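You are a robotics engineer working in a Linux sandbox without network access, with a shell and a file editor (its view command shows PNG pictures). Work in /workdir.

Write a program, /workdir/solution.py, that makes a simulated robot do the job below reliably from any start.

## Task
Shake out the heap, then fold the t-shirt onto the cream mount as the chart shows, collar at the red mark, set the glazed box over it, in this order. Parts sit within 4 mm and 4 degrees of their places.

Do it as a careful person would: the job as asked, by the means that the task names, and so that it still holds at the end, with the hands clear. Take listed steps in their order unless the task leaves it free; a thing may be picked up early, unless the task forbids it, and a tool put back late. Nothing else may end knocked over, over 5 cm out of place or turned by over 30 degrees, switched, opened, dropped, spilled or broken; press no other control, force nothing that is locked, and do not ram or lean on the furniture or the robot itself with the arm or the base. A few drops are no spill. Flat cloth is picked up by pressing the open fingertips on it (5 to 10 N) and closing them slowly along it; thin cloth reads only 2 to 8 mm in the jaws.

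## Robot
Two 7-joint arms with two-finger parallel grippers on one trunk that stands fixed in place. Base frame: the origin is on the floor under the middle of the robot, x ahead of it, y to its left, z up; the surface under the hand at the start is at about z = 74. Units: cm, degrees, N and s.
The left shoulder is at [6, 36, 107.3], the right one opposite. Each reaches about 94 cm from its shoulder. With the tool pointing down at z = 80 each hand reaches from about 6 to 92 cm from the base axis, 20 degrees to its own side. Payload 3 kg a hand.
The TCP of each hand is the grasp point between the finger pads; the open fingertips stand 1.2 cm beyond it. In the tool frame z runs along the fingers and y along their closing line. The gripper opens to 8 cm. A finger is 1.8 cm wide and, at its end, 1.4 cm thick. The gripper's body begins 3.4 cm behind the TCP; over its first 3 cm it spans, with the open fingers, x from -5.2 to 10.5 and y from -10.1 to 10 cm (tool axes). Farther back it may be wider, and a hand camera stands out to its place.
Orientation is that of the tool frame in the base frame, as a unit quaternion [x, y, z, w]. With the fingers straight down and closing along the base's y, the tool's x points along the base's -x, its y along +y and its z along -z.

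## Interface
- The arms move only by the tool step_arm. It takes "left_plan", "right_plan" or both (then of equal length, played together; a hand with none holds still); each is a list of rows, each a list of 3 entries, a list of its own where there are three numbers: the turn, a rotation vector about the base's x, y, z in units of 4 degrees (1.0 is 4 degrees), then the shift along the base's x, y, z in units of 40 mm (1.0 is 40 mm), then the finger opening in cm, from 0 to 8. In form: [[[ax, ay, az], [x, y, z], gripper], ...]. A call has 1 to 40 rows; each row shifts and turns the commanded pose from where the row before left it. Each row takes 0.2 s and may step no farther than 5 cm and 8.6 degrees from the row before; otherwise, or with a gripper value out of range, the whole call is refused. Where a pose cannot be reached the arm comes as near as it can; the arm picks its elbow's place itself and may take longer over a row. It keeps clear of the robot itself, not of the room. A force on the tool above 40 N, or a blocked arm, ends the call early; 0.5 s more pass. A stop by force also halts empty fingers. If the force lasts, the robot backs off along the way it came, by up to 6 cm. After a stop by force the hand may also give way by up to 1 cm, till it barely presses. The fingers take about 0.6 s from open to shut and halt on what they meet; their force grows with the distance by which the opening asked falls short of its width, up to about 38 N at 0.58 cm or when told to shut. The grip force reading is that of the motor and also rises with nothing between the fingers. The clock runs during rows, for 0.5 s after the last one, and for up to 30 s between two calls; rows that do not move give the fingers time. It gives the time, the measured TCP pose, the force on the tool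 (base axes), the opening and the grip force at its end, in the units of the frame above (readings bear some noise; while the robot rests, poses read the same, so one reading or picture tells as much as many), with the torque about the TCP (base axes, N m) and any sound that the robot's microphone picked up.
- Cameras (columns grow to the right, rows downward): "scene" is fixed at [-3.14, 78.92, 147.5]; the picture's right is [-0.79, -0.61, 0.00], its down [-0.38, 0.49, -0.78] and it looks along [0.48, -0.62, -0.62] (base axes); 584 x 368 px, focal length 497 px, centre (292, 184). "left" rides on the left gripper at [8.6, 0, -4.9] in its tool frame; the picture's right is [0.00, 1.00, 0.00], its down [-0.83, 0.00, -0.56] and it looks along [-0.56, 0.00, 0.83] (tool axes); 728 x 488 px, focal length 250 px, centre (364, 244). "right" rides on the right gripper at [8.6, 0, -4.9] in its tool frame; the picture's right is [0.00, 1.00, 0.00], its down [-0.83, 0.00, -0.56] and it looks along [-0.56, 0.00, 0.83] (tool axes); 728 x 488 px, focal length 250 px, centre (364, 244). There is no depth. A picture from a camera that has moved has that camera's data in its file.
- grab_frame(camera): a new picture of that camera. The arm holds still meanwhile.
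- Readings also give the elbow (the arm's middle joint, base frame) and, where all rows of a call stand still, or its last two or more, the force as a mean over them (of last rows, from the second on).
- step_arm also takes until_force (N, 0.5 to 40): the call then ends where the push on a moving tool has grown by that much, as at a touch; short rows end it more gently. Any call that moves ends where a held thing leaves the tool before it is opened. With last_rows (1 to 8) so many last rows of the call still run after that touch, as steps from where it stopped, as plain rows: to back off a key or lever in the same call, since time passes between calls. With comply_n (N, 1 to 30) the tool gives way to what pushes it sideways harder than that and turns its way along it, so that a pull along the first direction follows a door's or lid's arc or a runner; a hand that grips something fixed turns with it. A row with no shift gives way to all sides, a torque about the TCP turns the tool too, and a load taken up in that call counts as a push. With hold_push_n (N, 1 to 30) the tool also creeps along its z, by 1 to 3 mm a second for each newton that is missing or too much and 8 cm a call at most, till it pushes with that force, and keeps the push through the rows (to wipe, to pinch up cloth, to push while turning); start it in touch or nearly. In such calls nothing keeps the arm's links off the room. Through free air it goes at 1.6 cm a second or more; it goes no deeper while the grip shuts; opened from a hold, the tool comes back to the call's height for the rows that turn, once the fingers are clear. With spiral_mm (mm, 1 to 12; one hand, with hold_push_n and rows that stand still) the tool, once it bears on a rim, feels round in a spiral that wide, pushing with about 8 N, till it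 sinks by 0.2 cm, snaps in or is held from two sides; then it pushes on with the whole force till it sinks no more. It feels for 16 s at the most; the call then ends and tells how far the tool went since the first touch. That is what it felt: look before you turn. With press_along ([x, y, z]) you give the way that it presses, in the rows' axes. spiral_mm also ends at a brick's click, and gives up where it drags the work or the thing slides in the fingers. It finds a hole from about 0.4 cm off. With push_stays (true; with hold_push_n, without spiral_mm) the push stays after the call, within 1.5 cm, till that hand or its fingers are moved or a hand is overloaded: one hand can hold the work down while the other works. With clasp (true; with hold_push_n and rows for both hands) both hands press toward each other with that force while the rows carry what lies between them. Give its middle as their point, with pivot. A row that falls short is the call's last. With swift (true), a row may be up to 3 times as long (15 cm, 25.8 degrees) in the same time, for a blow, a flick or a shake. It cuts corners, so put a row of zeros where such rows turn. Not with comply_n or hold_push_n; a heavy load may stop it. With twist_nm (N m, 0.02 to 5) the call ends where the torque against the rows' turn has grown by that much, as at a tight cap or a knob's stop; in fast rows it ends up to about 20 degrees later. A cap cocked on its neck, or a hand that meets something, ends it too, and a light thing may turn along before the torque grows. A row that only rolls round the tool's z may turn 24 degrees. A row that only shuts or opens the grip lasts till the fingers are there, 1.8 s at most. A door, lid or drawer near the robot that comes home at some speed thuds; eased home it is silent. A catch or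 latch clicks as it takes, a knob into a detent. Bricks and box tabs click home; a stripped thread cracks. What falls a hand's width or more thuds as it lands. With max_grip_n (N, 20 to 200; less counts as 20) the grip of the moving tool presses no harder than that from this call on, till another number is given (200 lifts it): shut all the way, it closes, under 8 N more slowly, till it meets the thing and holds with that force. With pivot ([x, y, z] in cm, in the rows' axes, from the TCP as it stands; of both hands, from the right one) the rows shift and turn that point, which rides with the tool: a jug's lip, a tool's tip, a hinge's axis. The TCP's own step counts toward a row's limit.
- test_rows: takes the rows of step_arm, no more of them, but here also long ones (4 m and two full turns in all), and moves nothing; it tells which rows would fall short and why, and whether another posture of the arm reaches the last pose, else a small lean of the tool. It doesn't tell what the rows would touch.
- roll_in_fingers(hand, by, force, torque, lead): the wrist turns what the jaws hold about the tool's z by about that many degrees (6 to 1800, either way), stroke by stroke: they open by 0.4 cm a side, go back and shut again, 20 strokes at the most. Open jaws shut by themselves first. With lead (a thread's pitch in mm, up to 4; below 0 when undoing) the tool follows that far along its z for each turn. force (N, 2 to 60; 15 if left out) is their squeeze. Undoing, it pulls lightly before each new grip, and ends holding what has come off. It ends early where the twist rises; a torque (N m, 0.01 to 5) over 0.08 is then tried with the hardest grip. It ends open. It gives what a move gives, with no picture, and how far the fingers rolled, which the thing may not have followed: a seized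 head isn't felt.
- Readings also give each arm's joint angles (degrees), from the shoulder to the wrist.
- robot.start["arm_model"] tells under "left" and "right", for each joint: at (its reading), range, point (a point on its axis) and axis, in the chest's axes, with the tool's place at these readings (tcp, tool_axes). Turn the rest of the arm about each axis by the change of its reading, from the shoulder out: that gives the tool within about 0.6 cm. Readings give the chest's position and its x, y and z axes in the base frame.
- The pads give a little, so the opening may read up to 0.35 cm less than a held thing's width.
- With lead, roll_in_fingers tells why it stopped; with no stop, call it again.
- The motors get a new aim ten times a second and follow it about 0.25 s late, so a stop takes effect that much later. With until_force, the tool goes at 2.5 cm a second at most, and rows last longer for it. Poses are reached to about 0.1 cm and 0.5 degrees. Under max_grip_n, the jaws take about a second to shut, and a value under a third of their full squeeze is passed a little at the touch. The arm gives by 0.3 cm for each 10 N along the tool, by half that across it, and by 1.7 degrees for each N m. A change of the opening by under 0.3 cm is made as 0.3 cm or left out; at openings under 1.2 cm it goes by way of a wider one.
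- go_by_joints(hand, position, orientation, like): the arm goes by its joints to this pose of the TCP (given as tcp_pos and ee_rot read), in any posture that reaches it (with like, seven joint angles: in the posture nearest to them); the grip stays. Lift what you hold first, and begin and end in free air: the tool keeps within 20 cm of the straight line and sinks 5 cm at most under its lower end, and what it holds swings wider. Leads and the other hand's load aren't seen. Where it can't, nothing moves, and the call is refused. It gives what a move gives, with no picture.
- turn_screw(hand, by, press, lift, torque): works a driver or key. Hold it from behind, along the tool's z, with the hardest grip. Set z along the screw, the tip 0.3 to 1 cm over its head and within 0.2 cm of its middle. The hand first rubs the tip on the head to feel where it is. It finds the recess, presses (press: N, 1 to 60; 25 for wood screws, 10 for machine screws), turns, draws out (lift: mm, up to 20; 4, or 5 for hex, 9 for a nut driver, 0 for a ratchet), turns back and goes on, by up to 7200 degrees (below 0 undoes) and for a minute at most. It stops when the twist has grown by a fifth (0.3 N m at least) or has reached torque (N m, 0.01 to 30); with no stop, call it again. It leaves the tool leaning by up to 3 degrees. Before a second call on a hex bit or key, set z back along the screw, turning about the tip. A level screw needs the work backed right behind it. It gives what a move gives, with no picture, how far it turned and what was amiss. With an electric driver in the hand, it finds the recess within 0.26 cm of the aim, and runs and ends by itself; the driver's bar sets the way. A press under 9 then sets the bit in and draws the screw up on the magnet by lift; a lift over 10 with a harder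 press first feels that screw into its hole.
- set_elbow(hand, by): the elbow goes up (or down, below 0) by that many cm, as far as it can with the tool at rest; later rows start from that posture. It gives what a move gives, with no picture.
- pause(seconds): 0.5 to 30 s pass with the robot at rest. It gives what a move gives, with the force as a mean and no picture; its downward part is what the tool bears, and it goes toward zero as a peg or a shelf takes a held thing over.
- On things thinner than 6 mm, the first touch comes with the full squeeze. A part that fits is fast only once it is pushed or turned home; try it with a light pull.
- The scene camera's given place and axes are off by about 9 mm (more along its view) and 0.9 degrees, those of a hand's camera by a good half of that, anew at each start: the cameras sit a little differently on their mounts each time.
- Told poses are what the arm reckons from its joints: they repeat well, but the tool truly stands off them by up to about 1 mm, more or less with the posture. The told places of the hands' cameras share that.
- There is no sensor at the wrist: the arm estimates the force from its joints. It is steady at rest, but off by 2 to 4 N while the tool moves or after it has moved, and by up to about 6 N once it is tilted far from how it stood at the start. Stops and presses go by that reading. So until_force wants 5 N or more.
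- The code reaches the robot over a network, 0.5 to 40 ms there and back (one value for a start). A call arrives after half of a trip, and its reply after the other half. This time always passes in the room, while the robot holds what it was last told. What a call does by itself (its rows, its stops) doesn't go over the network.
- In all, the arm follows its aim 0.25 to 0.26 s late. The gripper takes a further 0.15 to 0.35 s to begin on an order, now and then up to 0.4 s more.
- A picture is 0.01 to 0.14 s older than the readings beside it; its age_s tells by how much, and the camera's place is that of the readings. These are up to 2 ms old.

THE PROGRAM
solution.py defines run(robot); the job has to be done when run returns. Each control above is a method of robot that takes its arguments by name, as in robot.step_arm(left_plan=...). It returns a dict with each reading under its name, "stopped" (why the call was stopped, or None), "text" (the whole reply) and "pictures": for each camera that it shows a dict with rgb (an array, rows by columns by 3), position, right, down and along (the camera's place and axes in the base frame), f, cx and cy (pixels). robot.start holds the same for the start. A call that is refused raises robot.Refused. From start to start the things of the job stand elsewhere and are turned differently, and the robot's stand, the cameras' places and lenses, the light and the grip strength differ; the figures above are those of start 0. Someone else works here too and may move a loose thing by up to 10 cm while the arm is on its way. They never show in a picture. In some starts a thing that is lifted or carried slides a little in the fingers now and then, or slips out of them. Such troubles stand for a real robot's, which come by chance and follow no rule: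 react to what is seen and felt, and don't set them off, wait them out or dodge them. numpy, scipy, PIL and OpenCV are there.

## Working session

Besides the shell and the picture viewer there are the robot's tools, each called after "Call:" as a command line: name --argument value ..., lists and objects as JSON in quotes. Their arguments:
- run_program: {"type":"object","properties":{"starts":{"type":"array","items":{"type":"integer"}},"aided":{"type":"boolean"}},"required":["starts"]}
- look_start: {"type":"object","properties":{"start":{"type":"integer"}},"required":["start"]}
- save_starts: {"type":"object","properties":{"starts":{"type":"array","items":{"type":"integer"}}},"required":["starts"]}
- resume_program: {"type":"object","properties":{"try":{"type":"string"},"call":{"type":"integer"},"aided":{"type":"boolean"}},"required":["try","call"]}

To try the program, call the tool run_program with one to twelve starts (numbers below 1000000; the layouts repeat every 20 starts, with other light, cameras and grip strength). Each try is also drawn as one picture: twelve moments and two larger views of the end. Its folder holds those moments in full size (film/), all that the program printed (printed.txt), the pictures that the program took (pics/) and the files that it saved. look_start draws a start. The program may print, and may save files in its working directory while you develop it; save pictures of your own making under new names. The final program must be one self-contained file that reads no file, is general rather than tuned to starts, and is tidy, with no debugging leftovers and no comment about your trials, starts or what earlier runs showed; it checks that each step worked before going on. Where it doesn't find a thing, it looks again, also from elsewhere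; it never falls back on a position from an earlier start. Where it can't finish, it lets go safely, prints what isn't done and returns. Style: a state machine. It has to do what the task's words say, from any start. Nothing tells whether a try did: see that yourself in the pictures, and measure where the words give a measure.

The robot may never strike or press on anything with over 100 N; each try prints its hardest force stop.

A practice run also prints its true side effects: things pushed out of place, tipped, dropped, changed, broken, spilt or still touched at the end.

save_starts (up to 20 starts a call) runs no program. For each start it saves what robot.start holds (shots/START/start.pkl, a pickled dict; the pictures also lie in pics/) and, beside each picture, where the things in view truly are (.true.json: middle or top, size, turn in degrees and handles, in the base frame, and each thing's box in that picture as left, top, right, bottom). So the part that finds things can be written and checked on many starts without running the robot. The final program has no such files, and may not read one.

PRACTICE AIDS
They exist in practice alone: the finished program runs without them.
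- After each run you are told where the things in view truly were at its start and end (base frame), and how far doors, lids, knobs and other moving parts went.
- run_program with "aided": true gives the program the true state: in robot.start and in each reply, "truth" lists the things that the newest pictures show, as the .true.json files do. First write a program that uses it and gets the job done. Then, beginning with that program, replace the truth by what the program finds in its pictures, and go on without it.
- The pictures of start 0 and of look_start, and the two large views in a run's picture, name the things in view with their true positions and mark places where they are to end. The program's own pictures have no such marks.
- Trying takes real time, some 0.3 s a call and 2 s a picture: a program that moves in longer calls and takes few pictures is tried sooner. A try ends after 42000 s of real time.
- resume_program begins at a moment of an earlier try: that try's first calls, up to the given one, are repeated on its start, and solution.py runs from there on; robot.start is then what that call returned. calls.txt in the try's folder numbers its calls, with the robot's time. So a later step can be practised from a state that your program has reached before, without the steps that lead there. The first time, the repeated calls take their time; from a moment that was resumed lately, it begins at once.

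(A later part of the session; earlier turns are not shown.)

```bash
cd /workdir; cat src/c_cloth.py src/d_move.py
```

```text
# ---------------------------------------------------------------- the shirt in pictures

SHIRT_LENGTH = 33.0
SHIRT_HALF_WIDTH = 12.3
SHIRT_TOP = ((0, 32.0), (4.2, 33.0), (12.3, 29.0))  # neck, collar and shoulder: across from the middle, up from the hem
FOLDED_SIZE = (18.0, 15.0)


def cloth_masks(view, z):
    """The shirt, the star on its front and the bare wood, on the fine grid, and the cells that the picture covers."""
    colours, inside = view.sample(at(FINE.points, z))
    red, green, blue = np.moveaxis(np.log(colours), -1, 0)
    yellow = 2 * green - red - blue
    wood = inside & (red - blue > 0.3) & (yellow < 0.33)
    cloth = inside & (yellow > np.median(yellow[wood]) + 0.22) & (red - blue > 0.7)
    cloth = cv2.morphologyEx(cloth.astype(np.uint8), cv2.MORPH_OPEN, np.ones((3, 3), np.uint8))
    beside = cv2.morphologyEx(cloth, cv2.MORPH_CLOSE, np.ones((31, 31), np.uint8)) > 0
    star = inside & beside & (blue - red > 0.28) & (colours[..., 2] > 45)
    return cv2.morphologyEx(cloth | star, cv2.MORPH_CLOSE, np.ones((3, 3), np.uint8)) > 0, star, wood, inside


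def star_area(view, far):
    return (cloth_masks(view, TABLE + 1)[1] & (FINE.points[..., 0] < far)).sum() * FINE.cell ** 2


class Shape:
    """The shirt as it is seen from above, in front of a given x."""

    def __init__(self, view, z, far):
        cloth, star, _, inside = cloth_masks(view, z)
        self.z, self.mask = z, binary_fill_holes(largest(cloth & (FINE.points[..., 0] < far)))
        self.area, self.star = (self.mask.sum() * FINE.cell ** 2, (star & self.mask).sum() * FINE.cell ** 2)
        self.whole = self.area > 60 and inside[binary_dilation(self.mask, iterations=3)].all()
        if self.area > 0:
            self.points, self.outline = FINE.points[self.mask], FINE.outline(self.mask)
            self.centre = self.points.mean(axis=0)

    def corner(self, direction, near=None, radius=4.0):
        """The outline's farthest point in a direction, and the way in which the cloth points there."""
        points = self.outline if near is None else self.outline[norm(self.outline - near) < radius]
        if not len(points):
            raise Trouble("a corner of the shirt is not where it was laid")
        reach = points @ heading(direction)
        tip = points[reach.argmax()]
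        tip = points[(reach > reach.max() - 0.25) & (norm(points - tip) < 2)].mean(axis=0)
        return tip, angle_of(tip - self.points[norm(self.points - tip) < 5].mean(axis=0))

    def matches(self, view, point):
        """Whether a close view shows the cloth round a point as this shape has it."""
        cloth, _, wood, _ = cloth_masks(view, self.z)
        near = (cloth | wood) & (norm(FINE.points - point) < 5)
        return (cloth != self.mask)[near].sum() <= 0.2 * near.sum()

    def hem(self):
        """The two corners of a straight edge as long as the hem, with square sides, and its outward direction."""
        ring = self.outline
        bends = cv2.approxPolyDP(ring.astype(np.float32), 0.45, True)[:, 0]
        bends = [int(norm(ring - bend).argmin()) for bend in bends]
        best_error, best = 1.0, None
        for first, last in permutations(bends, 2):
            a, b = ring[first], ring[last]
            width = norm(b - a)
            if abs(width - 2 * SHIRT_HALF_WIDTH) > 3.2:
                continue
            frame = Rect((a + b) / 2, angle_of(b - a), (width, 0), TABLE)
            local = frame.local(np.roll(ring, -first, axis=0))
            inward = np.sign(frame.local(self.centre)[1])
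            edge, rest = np.split(local * [1, inward], [(last - first) % len(ring)])
            sides = [part[:np.argmax(norm(part - part[0]) > 5.5) + 1] for part in (rest, rest[::-1])]
            slants = [angle_of((side[-1] - side[len(side) // 4]) * [sign, 1]) - 90 for side, sign in zip(sides, (1, -1))]
            error = max(np.abs(edge[:, 1]).max() / 1.6, np.abs(slants).max() / 30, abs(sum(slants)) / 42)
            error += abs(width - 2 * SHIRT_HALF_WIDTH) / 12
            if error < best_error:
                best_error, best = error, (a, b, frame.yaw - 90 * inward)
        if not best:
            return None
        a, b, outward = best
        diagonals = [outward + wrap(angle_of(p - q) - outward) / 2 for p, q in ((a, b), (b, a))]
        return [(self.corner(d, p)[0], d) for p, d in zip((a, b), diagonals)], outward

    def distance(self, points):
        """How far points lie outside the outline; below zero inside."""
        if not hasattr(self, "field"):
            self.field = FINE.cell * (distance_transform_edt(~self.mask) - distance_transform_edt(self.mask))
        return map_coordinates(self.field, ((points - FINE.origin) / FINE.cell).T, order=1, mode="nearest")

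    def extent(self, frame, axis, low, high):
        """The least and the greatest place of the cloth along one of the frame's axes, within a band of the other."""
        local = frame.local(self.points)
        band = local[(local[:, 1 - axis] >= low) & (local[:, 1 - axis] <= high), axis]
        return (band.min(), band.max()) if len(band) else (np.nan, np.nan)


def fit_shirt(shape, folds, yaw=0.0):
    """Fits the shirt's outline, without the sleeves and with the sides folded as given (side: distance).

    Returns its frame (origin at the middle of the hem, first axis toward the collar), by how much
    the hem falls short, and the misfit of the top, of the sides and of the hem.
    """
    halves = {side: folds.get(side, SHIRT_HALF_WIDTH) for side in (1, -1)}
    across = np.arange(1.0 - min(halves[-1], 11), min(halves[1], 11) - 0.9, 0.5)
    top = np.column_stack([np.interp(np.abs(across), *zip(*SHIRT_TOP)), across])
    hem = np.column_stack([np.zeros_like(across), across])
    sides = np.array([(v, side * half) for side, half in halves.items() for v in np.arange(4, 28 if side in folds else 15, 0.5)])
    weights = np.where(np.abs(sides[:, 1]) < SHIRT_HALF_WIDTH, 0.4, 1.0)

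    def parts(p):
        frame = Rect(p[:2], p[2], (0, 0), TABLE)
        return [shape.distance(frame.world(points)) for points in (top, sides, hem + [p[3], 0])]

    def errors(p):
        on_top, on_sides, on_hem = parts(p)
        return np.concatenate([on_top, weights * on_sides, 0.4 * on_hem, [0.1 * p[3]]])

    p = [*(shape.centre - 16.5 * heading(yaw) - (halves[1] - halves[-1]) * 0.65 * heading(yaw + 90)), yaw, 0.0]
    for scale in (2.0, 0.5):
        p = least_squares(errors, p, loss="soft_l1", f_scale=scale, x_scale=[1, 1, 4, 1]).x
    return Rect(p[:2], p[2], (0, 0), TABLE), p[3], [np.percentile(np.abs(part), 85) for part in parts(p)]


def fit_packet(shape, yaw, z):
    """The rectangle that a folded shirt fills, and by how much the cloth sticks out of it."""
    rect = Rect(shape.centre, yaw, (0, 0), z)
    for _ in range(3):
        half = np.ptp(rect.local(shape.points), axis=0) / 2
        along, across = np.linspace(-0.7, 0.6, 14) * half[0], np.linspace(-0.7, 0.7, 14) * half[1]
        sides = np.array([shape.extent(rect, 1, v - 0.3, v + 0.3) for v in along])
        ends = np.array([shape.extent(rect, 0, u - 0.3, u + 0.3) for u in across])
        low = np.array([np.nanmedian(ends[:, 0]), np.nanmedian(sides[:, 0])])
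        high = np.array([np.nanpercentile(ends[:, 1], 75), np.nanmedian(sides[:, 1])])
        slope = theilslopes(np.nan_to_num(sides.mean(axis=1)), along)[0]
        rect = Rect(rect.world((low + high) / 2), rect.yaw + math.degrees(slope), tuple(high - low), z)
    return rect, (np.abs(rect.local(shape.outline)) - np.array(rect.size) / 2).max()


# ---------------------------------------------------------------- motion

def pose(xy, z, yaw, pitch=0.0, roll=0.0):
    return np.array([xy[0], xy[1], z, yaw, pitch, roll], float)


def moved(start, x=0.0, y=0.0, z=0.0):
    return start + [x, y, z, 0, 0, 0]


def camera_over(xy, z, yaw=0.0, pitch=22.0):
    """The pose that puts a hand's camera at this place, with the fingers out of its view of what is below."""
    return pose(xy, z, yaw, pitch) - np.append(tool(yaw, pitch).apply([8.6, 0, -4.9]), [0, 0, 0])


def wrist(hand, where):
    """Where the wrist is, from the shoulder, when the hand has this pose."""
    return where[:3] - tool(*where[3:]).apply([0, 0, 20.7]) - SHOULDER[hand]


def within_reach(hand, wish):
    """The pose, drawn in where the arm would be stretched, or put forward where it would be cramped."""
    out = wrist(hand, wish)
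    if norm(out) < 36:
        return moved(wish, x=math.sqrt(36 ** 2 - norm(out[1:]) ** 2) - out[0])
    return moved(wish, *(out[:2] * min(0.0, math.sqrt(76 ** 2 - out[2] ** 2) / norm(out[:2]) - 1)))


class Arms:
    """Queues rows for both hands and plays them. A pose is x, y, z, yaw, pitch and roll."""

    def __init__(self, robot):
        self.robot, self.reading = robot, robot.start
        self.sent_gap = {hand: min(8.0, self.read(hand, "finger_gap")) for hand in HANDS}
        self.forget()

    def read(self, hand, name):
        return self.reading[f"{hand}_{name}"]

    def measured(self, hand):
        yaw, roll, pitch = (Rot.from_quat(self.read(hand, "ee_rot")) * tool().inv()).as_euler("ZXY", degrees=True)
        return np.array([*self.read(hand, "tcp_pos"), wrap(yaw, near=-60 * SIDE[hand]), pitch, roll])

    def elbow_out(self, hand):
        """How far the elbow stands outward of the upright plane through shoulder and wrist."""
        across = heading(angle_of(wrist(hand, self.measured(hand))) + 90 * SIDE[hand])
        return (self.read(hand, "elbow") - SHOULDER[hand])[:2] @ across

    def forget(self):
        """Drops the queued rows and goes on from where the hands are."""
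        self.pose, self.gap = {hand: self.measured(hand) for hand in HANDS}, dict(self.sent_gap)
        self.rows, self.used = [(self.pose, self.gap)], set()

    def row(self, poses, gap=None):
        self.pose = {**self.pose, **poses}
        self.gap = {hand: float(gap) if gap is not None and hand in poses else self.gap[hand] for hand in HANDS}
        self.rows.append((self.pose, self.gap))
        self.used |= set(poses)
        return self

    def line(self, poses, gap=None, step=7.0, turn=16.0):
        starts = self.pose
        changes = {hand: poses[hand] - starts[hand] for hand in poses}
        rows = max(math.ceil(max(norm(c[:3]) / step, norm(c[3:]) / turn, 0.5)) for c in changes.values())
        for share in np.arange(1, rows + 1) / rows:
            self.row({hand: starts[hand] + share * changes[hand] for hand in poses}, gap)
        return self

    def shift(self, hands, gap=None, step=7.0, **by):
        return self.line({hand: moved(self.pose[hand], **by) for hand in hands}, gap, step)

    def still(self, hands, gap=None, rows=1):
        for _ in range(rows):
            self.row({hand: self.pose[hand] for hand in hands}, gap)
        return self

    def plans(self, rows):
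        """The steps from each of these rows to the next, in the units of step_arm."""
        def step(old, new):
            turn = (tool(*new[3:]) * tool(*old[3:]).inv()).as_rotvec(degrees=True)
            return (turn / 4).tolist(), ((new[:3] - old[:3]) / 4).tolist()

        return {f"{hand}_plan": [[*step(old[hand], new[hand]), gap[hand]] for (old, _), (new, gap) in zip(rows, rows[1:])]
                for hand in self.used}

    def reachable(self):
        """Whether the queued rows could be run; they are dropped."""
        picks = np.linspace(0, len(self.rows) - 1, min(len(self.rows), 41)).round().astype(int)
        plans = self.plans([self.rows[pick] for pick in picks])
        self.forget()
        return "fall short" not in self.robot.test_rows(**plans)["text"]

    def play(self, **options):
        """Runs the queued rows; raises Trouble where they are stopped or the hands don't arrive."""
        goals = {hand: self.pose[hand] for hand in self.used}
        self.send(**options)
        if self.missed(goals):
            self.line(goals, step=3.0, turn=6.0).send()
            if self.missed(goals):
                raise Trouble("a hand did not reach its place")

    def missed(self, goals):
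        return any(norm((self.pose[h] - goal)[:3]) > 1.2 or norm((self.pose[h] - goal)[3:]) > 5 for h, goal in goals.items())

    def send(self, **options):
        """Runs the queued rows; raises Trouble where they are stopped."""
        self.sent_gap = self.gap
        for plans in [self.plans(self.rows[first:first + 41]) for first in range(0, len(self.rows) - 1, 40)]:
            swift = any(norm(turn) > 2.14 or norm(shift) > 1.24 for plan in plans.values() for turn, shift, _ in plan)
            self.call(self.robot.step_arm, **plans, **options, **({"swift": True} if swift else {}))

    def take_posture(self, hand, where, like):
        self.call(self.robot.go_by_joints, hand=hand, position=where[:3].tolist(),
                  orientation=tool(*where[3:]).as_quat().tolist(), like=like)

    def call(self, control, **arguments):
        try:
            self.reading = control(**arguments)
        except self.robot.Refused as refusal:
            raise Trouble(str(refusal)) from refusal
        finally:
            self.forget()
        if self.reading["stopped"]:
            raise Trouble(self.reading["stopped"])


@dataclass
class Bite:
    """A pinch of cloth: one finger presses on the spot, and the other starts outward of it."""
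    spot: np.ndarray
    outward: float
    yaw: float  # of the two ways round for the hand, the one nearer to this is taken
    lean: float = 0.0
    opening: float = 4.0
    layers: int = 2
    floor: float = TABLE

    def pose(self, lift=0.0):
        """The open hand just above the cloth, rolled so that the outer finger reaches the lowest layer."""
        yaw = wrap(self.outward - 90, 180, self.yaw)
        roll = -0.7 * self.layers * (heading(self.outward) @ heading(yaw + 90))
        xy = self.spot + self.opening / 2 * heading(self.outward)
        return pose(xy, self.floor + 1.7 + 0.15 * self.layers + lift, yaw, self.lean, roll)
```

```bash
cd /workdir; cat src/e_job.py src/f_shirt.py
```

```text
# ---------------------------------------------------------------- the job

ELBOW_UP = [-7, -12, 0, 125, 0, 67, -7]  # joint angles, alike for both arms
ELBOW_OUT = [-50, 35, 72, 136, -50, 44, 59]
CARRY_PITCH = 10.0  # leaning the hand keeps the elbow from folding to its limit
GRIPPER_CORNERS = [(x, side * y, -3.4) for x, y in ((-5.2, 10), (3.5, 10), (10.5, 5)) for side in (1, -1)]


def grip_height(pitch):
    """How far above the rim the TCP stays, so that the inner finger clears the glass."""
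    return 0.15 + 0.8 * math.sin(math.radians(pitch))


class Job:
    """Each state is a method that does one step, checks it and returns the next state."""

    def __init__(self, robot):
        self.robot, self.arms = robot, Arms(robot)
        self.fix = {hand: np.zeros(6) for hand in HANDS}
        self.tail = None  # the direction in which the shirt's lowest corner came to lie
        self.lifts = self.spreads = self.hem_tries = self.nudges = 0
        self.middle, self.box_in_hand = 0.0, False

    # ---- looking

    def view(self, hand):
        return View(self.robot.grab_frame(camera=hand)["pictures"][hand], self.fix[hand])

    def travel(self, poses, gap=None):
        """Queues a way to these poses that stays above what stands on the table."""
        arms, safe = self.arms, TABLE + 13
        low = [hand for hand in poses if arms.pose[hand][2] < safe - 1]
        if low:
            arms.line({hand: moved(arms.pose[hand], z=safe - arms.pose[hand][2]) for hand in low}, step=4.5)
        arms.line({hand: within_reach(hand, moved(p, z=max(0.0, safe - p[2]))) for hand, p in poses.items()}, gap)
        if any(p[2] < safe for p in poses.values()):
            arms.line(poses, step=4.5)
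        return arms

    def untwist(self):
        """Takes an arm that has wound itself up back to its plain posture, high above the table."""
        arms, high = self.arms, {hand: pose((54, 42 * side), TABLE + 37, 0) for hand, side in SIDE.items()}
        wound = [hand for hand in HANDS if np.abs(arms.read(hand, "joint angles")[2:5:2]).max() > 75 or arms.elbow_out(hand) < -8]
        if wound:
            self.travel(high).send()
        for hand in wound:
            arms.take_posture(hand, high[hand], ELBOW_UP)

    def spread_elbows(self):
        """Brings both hands over the work place with the elbows swung outward, so that they can work close together."""
        ready = self.pair_at(self.front + 27, TABLE + 14, 32)
        self.travel(ready).play()
        for hand in HANDS:
            if abs(self.arms.elbow_out(hand) - 17) > 3:
                self.arms.take_posture(hand, ready[hand], ELBOW_OUT)

    def look(self, hand, where, gap=8, **others):
        self.travel({hand: within_reach(hand, where), **others}, gap).still([hand]).send()
        return self.view(hand)

    def look_at(self, hand, xy, height, **others):
        """A picture from above a place; one that is far off is seen aslant."""
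        ahead = max(0.0, xy[0] - 56)
        return self.look(hand, camera_over((xy[0] - ahead, xy[1]), TABLE + height, pitch=22 - ahead / 2), **others)

    def find(self, hand, finder, near, height, name):
        """Looks for a rectangle from above a place, then from round about it; returns it and the view."""
        for offset in ((0, 0), (4, 12), (4, -12), (-8, 0)):
            view = self.look_at(hand, np.add(near, offset), height)
            rect = finder(view)
            if rect:
                return rect, view
        raise Trouble(f"the {name} is not to be seen")

    def calibrate(self, hand, finder, near, name):
        """Learns how the hand's camera sits from four views of a rectangle; returns that and the views."""
        rect, first = self.find(hand, finder, near, 44, name)
        views = [first] + [self.look(hand, camera_over(rect.centre + offset, rect.z + height, -SIDE[hand] * yaw))
                           for yaw, height, offset in ((170, 31, (2, -6)), (85, 25, (5, 0)), (0, 31, (-3, 7)))]
        found = fit_camera(views, rect, finder)
        if not found:
            raise Trouble(f"the {hand} camera's views do not agree")
        self.fix[hand] = found[0]
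        return found[1], views

    def survey(self):
        starts = {"left": (45, 55), "right": (45, -8)}
        self.travel({hand: camera_over(xy, TABLE + 44) for hand, xy in starts.items()}, gap=8).play()
        self.mount, _ = self.calibrate("left", find_mount, starts["left"], "mount")
        self.box, views = self.calibrate("right", find_box, starts["right"], "box")
        self.front, self.right, self.back = table_edges(views)
        self.middle = max(self.right + 22.5, 0.0)
        self.bay = np.array([self.front + 30, self.right + 12])
        self.shirt_y = self.mount.centre[1] - 33
        return self.park_box

    # ---- handling cloth

    def rest(self, hand):
        return {hand: pose((self.front + 22, self.middle + 44 * SIDE[hand]), TABLE + 30, 0)}

    def see_shirt(self, height=0.4):
        """The shirt's outline from above where it was left, else from other places along the table."""
        for y in (self.shirt_y, self.middle + 30, self.middle, self.mount.centre[1]):
            hand = "left" if y > self.middle + 12 else "right"
            view = self.look(hand, camera_over((self.front + 15, y), TABLE + 38), **self.rest(OTHER[hand]))
            shape = Shape(view, TABLE + height, self.far + 2)
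            if shape.whole:
                self.shirt_y = y
                return shape
        raise Trouble("the shirt is not to be seen")

    def overreach(self, where):
        """By how much a hand in this pose would reach into the chart or the parked box."""
        x, y, z = (where[:3] + tool(*where[3:]).apply(GRIPPER_CORNERS)).T
        limit = self.far + 0.36 * (z - TABLE)
        limit = np.where(z < self.box.z + 0.8, np.minimum(limit, self.box.centre[0] - BOX_SIZE[1] / 2), limit)
        return np.where(y < self.mount.centre[1] - 4, x + 1.0 - limit, -np.inf).max()

    def approach(self, bites):
        """Queues the way to above the bites; two hands come in from their own sides."""
        arms, hovers = self.arms, {hand: bite.pose(lift=6) for hand, bite in bites.items()}
        opening = max(bite.opening for bite in bites.values())
        if len(bites) == 1:
            (hand, hover), = hovers.items()
            return self.travel({hand: moved(hover, z=6), **self.rest(OTHER[hand])}, opening).line(hovers)
        apart = max(0.0, 13 - (hovers["left"] - hovers["right"])[1] / 2)
        arms.line({hand: within_reach(hand, moved(p, y=apart * SIDE[hand], z=2)) for hand, p in hovers.items()}, opening, 4.9, 8.5)
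        return arms.line(hovers, step=4, turn=8)

    def choose(self, options, then=None):
        """The first set of bites that the hands can reach, together with the move that is to follow."""
        options = [bites for bites in options if all(self.overreach(bite.pose(lift=-0.6)) < 0 for bite in bites.values())]
        self.untwist()
        if any(len(bites) == 2 for bites in options):
            self.spread_elbows()
        for bites in options:
            self.approach(bites).line({hand: bite.pose(lift=-0.6) for hand, bite in bites.items()})
            if then:
                then()
            if self.arms.reachable():
                return bites
        raise Trouble("the hands can't get at the cloth")

    def pinch(self, bites, shape=None):
        """Presses the fingers on the cloth and shuts them slowly; with a shape, first checks that it still lies so."""
        arms, hands = self.arms, list(bites)
        self.approach(bites)
        if shape:
            arms.still(hands).play()
            if not all(shape.matches(self.view(hand), bite.spot) for hand, bite in bites.items()):
                raise Trouble("the shirt is no longer where it was seen")
        arms.line({hand: bite.pose(lift=1.5) for hand, bite in bites.items()}, step=3.5)
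        arms.line({hand: bite.pose() for hand, bite in bites.items()}).play()
        arms.still(hands, rows=3)
        for gap in np.linspace(arms.gap[hands[0]], 0, 7)[1:]:
            arms.still(hands, gap)
        try:
            arms.still(hands).send(hold_push_n=7)
        except Trouble:  # a stop by force halts the fingers
            arms.shift(hands, z=0.2).still(hands, gap=0).send()
        self.check_hold(hands)

    def check_hold(self, hands):
        if any(self.arms.read(hand, "finger_gap") < 0.08 for hand in hands):
            raise Trouble("the cloth is not between the fingers")

    def leave(self, hands, wipe=(0, 0)):
        """Queues rows that open the fingers a little, wipe the pinched edge flat, and take the hands up and apart."""
        arms, apart = self.arms, 9 * (len(hands) - 1)
        arms.still(hands, gap=2.6).shift(hands, step=1.3, x=wipe[0], y=wipe[1]).shift(hands, step=1.5, z=3)
        return arms.line({hand: within_reach(hand, moved(arms.pose[hand], y=apart * SIDE[hand], z=8)) for hand in hands}, step=4.9)

    def let_go(self, hands, wipe=(0, 0)):
        self.check_hold(hands)
        self.leave(hands, wipe).send()

    def shake(self, hands):
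        self.arms.still(hands)
        for way in (5, -10, 10, -5):
            self.arms.row({hand: moved(self.arms.pose[hand], z=way) for hand in hands})
        self.arms.still(hands).play()
        self.check_hold(hands)

    def loose_bites(self, hand, tip, pointing):
        """Ways to pinch up a tip of the cloth, with what each costs in turning away from the best one."""
        spot = tip - 3.2 * heading(pointing)
        spot[0] = np.clip(spot[0], self.front + 2, self.far - 5.5)
        on_mount = (np.abs(self.mount.local(spot)) < np.array(MOUNT_SIZE) / 2 + 4).all()
        for yaw in (0, 45, 90, 135):
            outward = wrap(90 - yaw * SIDE[hand], 180, pointing)
            bite = Bite(spot, outward, -yaw * SIDE[hand], opening=4.5, floor=MOUNT_TOP if on_mount else TABLE)
            yield abs(outward - pointing) + 0.4 * yaw, bite

    def pair_at(self, x, z, span, yaw=0.0, lean=0.0):
        """Both hands side by side over the middle of the work place; lean takes the wrists away from the robot."""
        pitch, roll = lean * heading(yaw)
        return {hand: pose((x, self.middle + side * span / 2), z, -side * yaw, pitch, -side * roll) for hand, side in SIDE.items()}

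    def hang_pair(self, x, z, stretch, yaw, lean):
        """Queues the way up to where the cloth hangs between the hands; returns the distance between them."""
        arms = self.arms
        span = norm((arms.pose["left"] - arms.pose["right"])[:2]) + stretch
        arms.shift(HANDS, step=3.5, x=max(0.0, 31 - min(p[0] for p in arms.pose.values())), z=6)
        arms.line(self.pair_at(x, z, span, yaw, lean))
        return span

    # ---- spreading the shirt

    def sort_out(self):
        """Looks at the shirt and picks the move that brings it nearer to lying flat and face down."""
        self.shape = shape = self.see_shirt(0.6 if self.lifts else 1.5)
        self.folds = {}
        if self.tail is None:
            return self.shake_out
        if self.hem_tries and self.lies_flat(shape):
            return self.fold_sides
        self.hem = shape.hem()
        if self.hem and self.hem_tries < 2:
            return self.lay_by_hem
        tip, _ = shape.corner(self.tail)
        return self.spread if self.spreads < 3 and norm(shape.outline - tip).max() > 28.5 else self.shake_out

    def lies_flat(self, shape):
        frame, short, misfit = fit_shirt(shape, {})
        sleeves = shape.extent(frame, 1, 15, 34)
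        return (max(misfit) < 1.0 and abs(short) < 3.5 and abs(frame.yaw) < 12 and shape.star < 2
                and min(-sleeves[0], sleeves[1]) > SHIRT_HALF_WIDTH + 1.2)

    def shake_out(self):
        """Lifts the shirt by a tip, shakes it and trails it along the table, so that its lowest corner comes out."""
        arms, shape = self.arms, self.shape
        ways = (90, 135, 180, 225, 270) if self.tail is None else [self.tail]
        tip, pointing = max((shape.corner(way) for way in ways), key=lambda corner: norm(corner[0] - shape.centre))
        hand = "left" if tip[1] > self.middle else "right"
        options = sorted(self.loose_bites(hand, tip, pointing), key=lambda option: option[0])
        self.pinch(self.choose({hand: bite} for _, bite in options))
        side, x = SIDE[hand], self.front + 17
        self.lifts, self.spreads, self.hem_tries, self.tail = self.lifts + 1, 0, 0, 90 * side
        arms.line({hand: moved(arms.pose[hand], x=0.3 * (x - arms.pose[hand][0]), z=12)}, step=4)
        arms.line({hand: pose((x, self.middle + 22 * side), TABLE + 45, -60 * side, 15)})
        self.shake([hand])
        self.shirt_y = self.middle
        arms.shift([hand], z=-4).line({hand: pose((x, self.middle - 18 * side), TABLE + 2.5, -90 * side)}, step=5.5).play()
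        self.let_go([hand])
        return self.sort_out

    def spread(self):
        """Hangs the shirt from its last lowest corner and the one farthest from that; in the end these are the sleeves."""
        arms, shape = self.arms, self.shape
        tip = shape.corner(self.tail)
        other = shape.outline[norm(shape.outline - tip[0]).argmax()]
        right, left = sorted([tip, shape.corner(angle_of(other - tip[0]), other)], key=lambda corner: corner[0][1])
        options = sorted(product(self.loose_bites("left", *left), self.loose_bites("right", *right)), key=lambda o: o[0][0] + o[1][0])
        self.spreads += 1

        def hang():
            return self.hang_pair(self.front + 16, TABLE + 37, 1.2, 0, 10)

        self.pinch(self.choose(({"left": a, "right": b} for (_, a), (_, b) in options), hang))
        self.lifts, self.hem_tries, self.tail, span = self.lifts + 1, 0, 180, hang()
        self.shake(HANDS)
        arms.line(self.pair_at(self.front + 2, TABLE + 28, span, lean=25)).still(HANDS)
        arms.line(self.pair_at(self.far - 6.5, TABLE + 2.5, span, lean=5), step=4.5).play()
        self.let_go(HANDS)
        return self.sort_out

    def hem_bites(self, depth):
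        corners, outward = self.hem
        corners = sorted((tip for tip, _ in corners), key=lambda tip: -tip[1])
        for hand, tip, other in zip(HANDS, corners, corners[::-1]):
            along = wrap(angle_of(tip - other), near=outward)
            spot = tip - depth * heading(outward) - 1.5 * heading(along)
            spot[0] = max(spot[0], self.front + 1)
            yield hand, Bite(spot, outward, -90 * SIDE[hand], opening=depth + 1.2)

    def lay_by_hem(self):
        """Hangs the shirt from its hem, shakes it and lays it toward the robot."""
        arms, far, yaw = self.arms, self.far + 1, 90
        self.hem_tries += 1

        def hang():
            return self.hang_pair(far - 5, TABLE + 39, 0.7, yaw, 20)

        self.pinch(self.choose((dict(self.hem_bites(depth)) for depth in (2.5, 4)), hang))
        self.lifts, self.tail, span = self.lifts + 1, 0, hang()
        near = np.clip(self.far - 34, self.front + 1.5, self.front + 6)
        self.shake(HANDS)
        arms.line(self.pair_at(far, TABLE + 34, span, yaw, 12), step=4).still(HANDS)
        arms.line(self.pair_at(near + 10, TABLE + 10.5, span, yaw), step=4.5).play()
        if any(star_area(self.view(hand), self.far) > 2.5 for hand in HANDS):
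            return self.flip_hem
        arms.line(self.pair_at(near, TABLE + 1.9, span, yaw), step=3.5).play()
        self.let_go(HANDS, wipe=(-self.WIPE, 0))
        return self.sort_out

    def flip_hem(self):
        """The shirt came down face up: carries one corner of the hem over the other, so that the hands swap corners."""
        arms = self.arms
        width = norm((arms.pose["left"] - arms.pose["right"])[:2])
        pivot = np.array([self.front + 7, self.middle + 9])

        def round_pivot(angle, slack=0.0):
            y, z = (width - slack) * heading(angle)
            return {"left": pose(pivot + (4 * (1 - angle / 180), y), TABLE + 2.2 + z, -90,
                                 np.interp(angle, [90, 180], [0, 25]), np.interp(angle, [45, 120], [-20, 0]))}

        arms.line({"right": pose(pivot, TABLE + 1.9, 90), **round_pivot(30, 0.5)}, step=4.5).play()
        arms.still(["right"], gap=2.6).line({"right": moved(arms.pose["right"], y=-3, z=5)}, step=3)
        arms.line({"right": moved(arms.pose["right"], x=6, y=-16, z=7)}).line(self.rest("right"), step=10)
        for angle in range(45, 181, 15):
            arms.row(round_pivot(angle, np.interp(angle, [45, 90, 150, 180], [1, 4, 1, -4])))
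        arms.play()
        carried = arms.pose["left"][:2]
        self.let_go(["left"])
        self.shape = shape = self.see_shirt(0.6)
        corners = [shape.corner(135, pivot, 9), shape.corner(235, carried, 6)]
        if abs(norm(corners[0][0] - corners[1][0]) - 2 * SHIRT_HALF_WIDTH + 1) > 4.5:
            raise Trouble("the hem did not turn over")
        self.hem, self.hem_tries = (corners, angle_of(corners[0][0] - corners[1][0]) + 90), 0
        return self.lay_by_hem

    # ---- folding

    def fold_over(self, crease, inward, landing, lean=0.0):
        """Queues arcs that carry the pinched cloth over a crease to its mirror image, ending at the landing height."""
        starts = self.arms.pose
        radii = {hand: (crease - start[:2]) @ heading(inward) for hand, start in starts.items()}
        rows = max(8, math.ceil(1.1 * max(radii.values())))
        for share in np.arange(1, rows + 1) / rows:
            cos, sin = heading(180 * share)
            self.arms.row({hand: starts[hand] + [*(radius * max(2 * share, 1 - cos) * heading(inward)),
                                                 0.8 * radius * sin + (landing - starts[hand][2]) * min(1, 3 * share),
                                                 0, 0, SIDE[hand] * lean * max(0.0, 2 * share - 1)]
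                           for hand, radius in radii.items()})
        return self.arms

    def fold_sides(self):
        """Folds one side in with its sleeve: one hand takes it at the hem, the other at the sleeve's tip."""
        shape = self.see_shirt()
        frame, short, misfit = fit_shirt(shape, self.folds)
        self.note("sides", shape, frame, short, misfit)
        if max(misfit[:2]) > 2.5:
            raise Trouble("the shirt does not lie as it should")
        if len(self.folds) == 2:
            self.shape, self.frame = shape, frame
            return self.fold_hem
        side = -1 if self.folds else 1
        outward, half = frame.yaw + 90 * side, FOLDED_SIZE[1] / 2
        v = max(short + 1.6, self.front + 1.4 - frame.world((0, side * 10))[0])
        edge = side * shape.extent(frame, 1, v - 0.5, v + 2.5)[side > 0]
        corner = frame.world((v, side * (edge - 2.3)))
        sleeve = frame.local(shape.corner(outward + 10 * side)[0])
        sleeve = frame.world((min(sleeve[0], 26), sleeve[1] - side * 3))
        own = "left" if side > 0 else "right"

        def fold():
            dragged = 1.65  # the shutting fingers draw the whole shirt along
            return self.fold_over(frame.world((0, side * (half + dragged))), outward + 180, TABLE + 2.1 + 0.3 * len(self.folds))

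        options = ({far: Bite(sleeve, outward, 0, lean, 3.6), OTHER[far]: Bite(corner, outward, 0, opening=3.6)}
                   for far, lean in product((own, OTHER[own]), (12, 19, 5)))
        wipe = -self.WIPE * heading(outward)
        self.pinch(self.choose(options, lambda: fold() and self.leave(HANDS, wipe)), shape)
        fold().play()
        self.let_go(HANDS, wipe)
        self.folds[side] = half
        return self.fold_sides

    def fold_hem(self):
        """Folds the hem up to the collar; the hands lean back as they land, to stay clear of the chart."""
        arms, shape, frame = self.arms, self.shape, self.frame
        low, high = shape.extent(frame, 1, 2, 6)
        inward, dragged = heading(frame.yaw), 1.8

        def bites(gap, lean):
            for hand, side in SIDE.items():
                across = (low + high) / 2 + side * gap / 2
                v = max(shape.extent(frame, 0, across - 1, across + 1)[0] + 2.6, self.front + 1.5 - frame.world((0, across))[0])
                yield hand, Bite(frame.world((v, across)), frame.yaw + 180, -90 * side, -lean, layers=3)

        def fold():
            return self.fold_over(frame.world((SHIRT_LENGTH - FOLDED_SIZE[0] + 0.2 - dragged, 0)), frame.yaw, TABLE + 3.2, 18)

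        def wipe():
            return inward * np.clip(-max(map(self.overreach, arms.pose.values())), 0, self.WIPE)

        gap = np.clip(high - low - 3, 11, 12.5)
        options = (dict(bites(gap + wider, lean)) for wider, lean in ((0, 8), (0.7, 5), (0, 13), (1.2, 9)))
        self.pinch(self.choose(options, lambda: fold() and self.leave(HANDS, wipe())), shape)
        fold().play()
        self.let_go(HANDS, wipe())
        return self.turn_over

    def turn_over(self):
        """Lifts the folded shirt by its fold, turns it round and lays it face up on the mount."""
        arms, depth = self.arms, 3.2
        shape = self.see_shirt(0.9)
        packet, excess = fit_packet(shape, self.frame.yaw, TABLE)
        self.note("packet", shape, packet, excess)
        if np.abs(np.subtract(packet.size, FOLDED_SIZE)).max() > 6:
            raise Trouble("the shirt is not folded neatly")
        reach = packet.size[0] / 2 - depth
        bite = Bite(packet.world((-reach, 0)), packet.yaw + 180, -90, opening=5.2, layers=8)
        self.pinch(self.choose([{"left": bite}]), shape)
        mount, hang = replace(self.mount, yaw=wrap(self.mount.yaw, 180)), packet.size[0] - depth + 1.2
        start = arms.pose["left"]
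        for angle in range(10, 91, 10):
            cos, sin = heading(angle)
            arms.row({"left": moved(start, *(0.6 * hang * (1 - cos) * heading(packet.yaw)), (hang + 3) * sin)})
        arms.line({"left": pose(mount.centre + (2, -20), MOUNT_TOP + hang + 5, 0)}, step=5, turn=10)
        arms.line({"left": pose(mount.world((hang - reach + 2, 0)), MOUNT_TOP + hang + 3, mount.yaw + 90)}, step=4, turn=10)
        arms.still(["left"], rows=2).play()
        self.shirt_y = mount.centre[1]
        self.note("hanging")
        for share in np.linspace(0, 1, 13):
            z = MOUNT_TOP + 2.6 + (hang - 1.5) * (1 - share ** 1.3)
            arms.row({"left": pose(mount.world(((hang + 2) * (1 - share) - reach, 0)), z, mount.yaw + 90)})
        arms.play()
        self.let_go(["left"], wipe=-self.WIPE * heading(mount.yaw))
        return self.centre_shirt

    def centre_shirt(self):
        """Checks the folded shirt on the mount, and slides it under the fingertips till it lies square in the middle."""
        arms = self.arms
        self.mount, view = self.find("left", find_mount, self.mount.centre, 31, "mount")
        mount = replace(self.mount, yaw=wrap(self.mount.yaw, 180))
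        shape = Shape(view, MOUNT_TOP + 0.7, mount.centre[0] + 15)
        packet, excess = fit_packet(shape, mount.yaw, MOUNT_TOP)
        self.note("on mount", shape, packet, excess, mount.local(packet.centre))
        if norm(packet.centre - mount.centre) < 0.3 and abs(packet.yaw - mount.yaw) < 2.5 or self.nudges >= 2:
            return self.fetch_box
        self.nudges += 1
        self.travel({"left": pose(packet.centre, MOUNT_TOP + 3.6, packet.yaw)}, gap=8).play()
        arms.still(["left"], rows=5).line({"left": pose(mount.centre, arms.pose["left"][2], mount.yaw)}, step=0.3, turn=1.5)
        arms.still(["left"]).send(hold_push_n=5)
        arms.shift(["left"], step=2, z=4).play()
        return self.centre_shirt
```

```bash
cd /workdir; cat src/g_box.py src/h_run.py dev/hooks.py dev/exp_c.py dev/mk.sh
```

```text
    # ---- the box

    def grip_wall(self, hand, box, facing, pitch=0.0):
        """Takes the rim in the middle of the wall that faces this way; returns the box as last seen."""
        arms = self.arms

        def grip(seen, lift, lean):
            normal = wrap(seen.yaw, 90, facing)
            depth = np.abs(seen.axes @ heading(normal)) @ seen.size / 2 - BOX_WALL / 2
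            return pose(seen.centre + depth * heading(normal), seen.z + grip_height(pitch) + lift, normal - 90, lean)

        box = fit_rect(self.look(hand, grip(box, 5, 28), gap=4), box, sides=2)
        if not box:
            raise Trouble("the box is no longer where it was seen")
        arms.line({hand: grip(box, 3, pitch)}).still([hand]).play()
        arms.line({hand: grip(box, 0, pitch)}, step=0.7).still([hand]).still([hand], gap=0).play()
        if abs(arms.read(hand, "finger_gap") - BOX_WALL) > 0.4:
            raise Trouble("the rim is not between the fingers")
        return box

    def slide_box(self, hand, box, route):
        """Slides the gripped box through (centre, turn from its first yaw) waypoints, tipped a little so it can't jam."""
        start, arm = self.arms.pose[hand], self.arms.pose[hand][:2] - box.centre
        here, tip = np.append(box.centre, 0.0), np.array([0, 0, 0.75, 0, 0, 2.0])
        self.arms.line({hand: start + tip}, step=0.4)
        for centre, turn in route:
            there = np.append(centre, turn)
            rows = math.ceil(max(norm((there - here)[:2]) / 2.5, abs(there[2] - here[2]) / 7, 0.5))
            for x, y, angle in np.linspace(here, there, rows + 1)[1:]:
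                xy = [x, y] + norm(arm) * heading(angle_of(arm) + angle)
                self.arms.row({hand: pose(xy, start[2], start[3] + angle, start[4]) + tip})
            here = there
        self.arms.still([hand]).line({hand: self.arms.pose[hand] - 0.85 * tip}, step=0.4).play()
        if self.arms.read(hand, "finger_gap") < 0.6:
            raise Trouble("the box slipped from the fingers")
        self.box = replace(box, centre=here[:2], yaw=box.yaw + here[2])

    def leave_box(self, hand):
        self.arms.still([hand], gap=3.5).shift([hand], z=5, step=2.5).play()

    def park_box(self):
        """Slides the box into the far right corner, long wall to the robot: that frees the table for the shirt."""
        corner = np.array([self.back - BOX_SIZE[1] / 2 - 2, self.bay[1]])
        box, view = self.find("right", find_box, self.box.centre, 38, "box")
        self.box, askew = box, wrap(90 - box.yaw, 180)
        if box.centre[0] > corner[0] - 2.5 and box.centre[1] < corner[1] + 5:
            view = self.look("right", camera_over((self.front + 22, self.middle - 5), TABLE + 42, pitch=10))
            self.far = free_depth(view, self.front, self.right + 3, self.middle + 28)
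            return self.sort_out
        if box.centre[0] > self.bay[0] + 4 or (norm(box.centre - self.bay) < 3 and abs(askew) < 10):
            box = self.grip_wall("right", box, 180)
            askew = wrap(askew, 90)
            self.slide_box("right", box, [((box.centre[0], corner[1]), askew), (corner, askew)])
        else:
            facing = wrap(box.yaw, 90, 100)
            box = self.grip_wall("right", box, facing)
            turn = wrap(askew, 180, 135 - facing)
            clear, square = (box.centre[0], min(box.centre[1], self.bay[1] + 3)), max(0, 90 - facing)
            route = [(clear, 0), (clear, square), (self.bay, square), (self.bay, turn)]
            self.slide_box("right", box, route + [(corner, turn)] if facing + turn > 135 else route)
        self.leave_box("right")
        return self.park_box

    def fetch_box(self):
        """Slides the box out of its corner to where the left hand can take its long wall."""
        self.untwist()
        box = self.box = self.find("right", find_box, self.box.centre, 38, "box")[0]
        if box.centre[0] > self.front + 26 and box.centre[1] < self.bay[1] + 12:
            facing = wrap(box.yaw, 90, 180 if box.centre[0] > self.bay[0] + 4 else 110)
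            box = self.grip_wall("right", box, facing)
            turn = 90 - facing
            route = [(self.bay, 0), (self.bay, turn), (self.bay + [-11, 3], turn), (self.bay + [-12, 14], turn)]
            self.slide_box("right", box, route)
            self.leave_box("right")
        return self.set_box

    def tilted(self, foot, z, yaw, angle):
        """The left hand's pose when the box stands on its right lower edge, whose middle is at foot."""
        rim = [0, BOX_SIZE[1] - BOX_WALL / 2, BOX_HEIGHT + grip_height(CARRY_PITCH)]
        offset = (about(UP, yaw) * about([1, 0, 0], angle)).apply(rim)
        return {"left": pose(foot + offset[:2], z + offset[2], yaw, CARRY_PITCH, angle)}

    def set_box(self):
        """The rim gives too little hold to carry the box level: it is tipped up, carried hanging and tipped down."""
        arms, steep = self.arms, 70
        self.travel({"right": pose((self.front + 20, self.right - 18), TABLE + 32, 20)}).play()
        mount = self.mount = self.find("left", find_mount, self.mount.centre, 31, "mount")[0]
        self.box, _ = self.find("left", find_box, self.box.centre, 38, "box")
        box = self.grip_wall("left", self.box, wrap(self.box.yaw, 180) + 90, CARRY_PITCH)
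        yaw = wrap(mount.yaw, 180)
        across = heading(yaw + 90)
        beside = mount.centre - 27 * across - 3 * heading(yaw)
        self.slide_box("left", box, [(beside, wrap(yaw - box.yaw, 180))])
        foot, seat = beside - across * BOX_SIZE[1] / 2, mount.centre - across * BOX_SIZE[1] / 2
        for angle in (1.5, 4, 8, *range(13, steep, 6), steep):
            arms.row(self.tilted(foot, TABLE - 0.15 * min(1, angle / 8), yaw, angle))
        arms.play()
        arms.line(self.tilted(foot, BACK_TOP + 1, yaw, steep), step=0.7)
        arms.line(self.tilted(seat + 0.3 * across, BACK_TOP + 1, yaw, steep), step=2.0).play()
        for angle in (*range(steep, 10, -4), 8, 6):
            height, inward = np.interp(angle, [25, 58, steep], [-0.2, 0, 0.7]), np.interp(angle, [10, 30], [0, 0.3])
            arms.row(self.tilted(seat + inward * across, BACK_TOP + height, yaw, angle))
        arms.play()
        self.seat_box(seat, yaw)
        return self.check_box

    def seat_box(self, seat, yaw):
        """Stirs the slightly tipped box in a shrinking spiral, so that it drops round the mount, and lowers it."""
        arms = self.arms
        for share in np.linspace(0, 1, 20):
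            arms.row(self.tilted(seat + (0.5 - 0.35 * share) * heading(-90 + 855 * share), BACK_TOP - 0.2, yaw, 6))
        for angle in (6, 4.5, 3, 2, 1, 0.4, 0.4):
            arms.row(self.tilted(seat, BACK_TOP - 0.2 * angle / 6, yaw, angle))
        arms.play()
        self.leave_box("left")
        self.box = Rect(seat + heading(yaw + 90) * BOX_SIZE[1] / 2, yaw, BOX_SIZE, BACK_TOP + BOX_HEIGHT)

    def check_box(self):
        views = [self.look("left", camera_over(self.box.centre + offset, self.box.z + 24)) for offset in ((-4, 8), (4, 0), (-4, -8))]
        self.box, heights = rim_heights(views, self.box)
        print("   seated?", self.box.centre.round(2), round(self.box.yaw, 2), heights.round(2))
        return None

    # ---- when a step has failed

    def release_all(self):
        """Puts down what the hands hold, over the table, and takes them up and apart."""
        arms = self.arms
        arms.forget()
        holding = [hand for hand in HANDS if arms.gap[hand] == 0 and arms.read(hand, "finger_gap") > 0.08]
        if holding and not self.box_in_hand:
            drop = min(arms.pose[hand][2] for hand in holding) - MOUNT_TOP - 2.5
            if drop > 3:
                shift = self.front + 12 - np.mean([arms.pose[hand][0] for hand in holding])
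                arms.shift([hand for hand in HANDS if arms.gap[hand] == 0], step=4.5, x=shift, z=-drop).send()
        arms.still(HANDS, gap=3.5)
        arms.line({hand: moved(p, z=max(0.0, TABLE + 14 - p[2])) for hand, p in arms.pose.items()}, step=3)
        arms.line({hand: moved(p, y=SIDE[hand] * np.clip(self.middle * SIDE[hand] + 20 - p[1] * SIDE[hand], 0, 25))
                   for hand, p in arms.pose.items()}).send()

    def recover(self, state):
        """The state from which to go on after this one has failed."""
        self.release_all()
        if state in (self.shake_out, self.spread, self.lay_by_hem, self.flip_hem):
            self.spreads += 1
            return self.sort_out
        if state == self.fold_hem:
            return self.fold_sides
        return state


# ================================================================ development hooks
import os, re, time
START = int(re.search(r"start(\d+)", os.getcwd()).group(1)) if "start" in os.getcwd() else -1
T0 = time.time()
TRUTH = {}


def truth(name):
    return next((t for n, t in TRUTH.items() if name in n), None)


def say(job, *a):
    print("t=%.1f w=%d" % (job.arms.reading["time"], time.time() - T0), *a, flush=True)


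def hands_line(arms, hands=HANDS):
    return " | ".join("%s %s F%s g%.2f/%.0f" % (h[0], np.round(arms.pose[h], 1).tolist(), arms.read(h, "contact_force"), arms.read(h, "finger_gap"), arms.read(h, "finger_force")) for h in HANDS if h in hands)


def eout(r, h):
    w = np.array(r[h + "_tcp_pos"]) - Rot.from_quat(r[h + "_ee_rot"]).apply([0, 0, 20.7]) - SHOULDER[h]
    return SIDE[h] * (np.array(r[h + "_elbow"]) - SHOULDER[h])[:2] @ heading(angle_of(w) + 90)


class Spy:
    def __init__(self, robot):
        self.robot, self.start, self.Refused, self.calls = robot, robot.start, robot.Refused, 0
        self.log = open("log.txt", "w")
        for t in robot.start.get("truth") or []:
            TRUTH[t["name"]] = t

    def __getattr__(self, name):
        def call(**kw):
            self.calls += 1
            r = getattr(self.robot, name)(**kw)
            for t in r.get("truth") or []:
                TRUTH[t["name"]] = t
            if name == "grab_frame":
                self.log.write("%d frame %s %s\n" % (self.calls, kw["camera"], [{k: v for k, v in t.items() if k in ("centre", "yaw", "tilt", "own_corners", "neck", "lies_open", "top_z", "corners")} for t in r.get("truth") or [] if "chart" not in t["name"] and "tray" not in t["name"] and "back" not in t["name"]]))
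            elif name == "test_rows":
                self.log.write("%d test %s\n" % (self.calls, r["text"][:300]))
            else:
                notes = [l for l in r["text"].split("\n") if not re.match(r"(time|left_|right_|chest|left joints allow|right joints allow|head pan)", l)]
                self.log.write("%d t=%.1f w=%d n=%d %s %s %s\n" % (self.calls, r["time"], time.time() - T0, len(kw.get("left_plan") or kw.get("right_plan") or []), [k for k in kw if "plan" not in k], " | ".join("%s %s F%s M%s g%.2f/%.0f J%s E%.0f" % (h[0], r[h + "_tcp_pos"], r[h + "_contact_force"], r[h + "_moment"], r[h + "_finger_gap"], r[h + "_finger_force"], np.round(r[h + "_joint angles"]).astype(int).tolist(), eout(r, h)) for h in HANDS if h + "_plan" in kw or kw.get("hand") == h), notes or ""))
            self.log.flush()
            return r
        return call


class Dev(Job):
    WIPE = 2.5 if START % 2 else 0.0

    def note(self, what, shape=None, *a):
        f = lambda v: "(%.1f %.1f y%.1f s%.1fx%.1f)" % (*v.centre, v.yaw, *v.size) if isinstance(v, Rect) else str(np.round(v, 1).tolist())
        if shape is None:
            self.robot.grab_frame(camera="scene"); self.view("left")
            return
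        say(self, " ", what, "#%d A%.0f star%.0f" % (self.robot.calls, shape.area, shape.star), *map(f, a))

    def lies_flat(self, shape):
        frame, short, misfit = fit_shirt(shape, {})
        self.note("flat?", shape, frame, short, misfit, shape.extent(frame, 1, 15, 34))
        return super().lies_flat(shape)

    def check_hold(self, hands):
        for h in hands: self.view(h)
        if self.arms.pose[hands[0]][2] > 100: self.robot.grab_frame(camera="scene")
        super().check_hold(hands)


def run(robot):
    job = Dev(Spy(robot))
    state, troubles = job.survey, 0
    if os.environ.get("FLAT"): job.tail = 0
    while state:
        if os.environ.get("FLAT") == "2" and state == job.sort_out and not job.lifts: state, job.folds, job.shirt_y, job.lifts = job.fold_sides, {}, job.middle, 1
        name = state.__name__
        job.robot.log.write("STATE %s\n" % name)
        try:
            state = state()
            if name not in ("sort_out", "park_box", "survey"): say(job, name, "#%d" % job.robot.calls)
        except Trouble as e:
            say(job, "TROUBLE", name, "#%d" % job.robot.calls, str(e)[:110])
            job.robot.log.write("TROUBLE %s %s\n" % (e, hands_line(job.arms)))
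            troubles += 1
            if troubles > 4 or "box" in name and "no longer" not in str(e):
                job.view("left"); job.view("right")
                return
            try:
                state = job.recover(state)
            except Trouble as e:
                say(job, "no recovery", e)
                return
        if job.lifts > 9 or time.time() - T0 > 7500 and state and state.__name__ in ("shake_out", "spread", "lay_by_hem"):
            say(job, "out of time")
            return
#!/bin/bash
cd /workdir; cat src/*.py dev/hooks.py dev/$1 > solution.py; python3 -m pyflakes solution.py 2>/dev/null; python3 -c "import ast;ast.parse(open('solution.py').read())"; date
```

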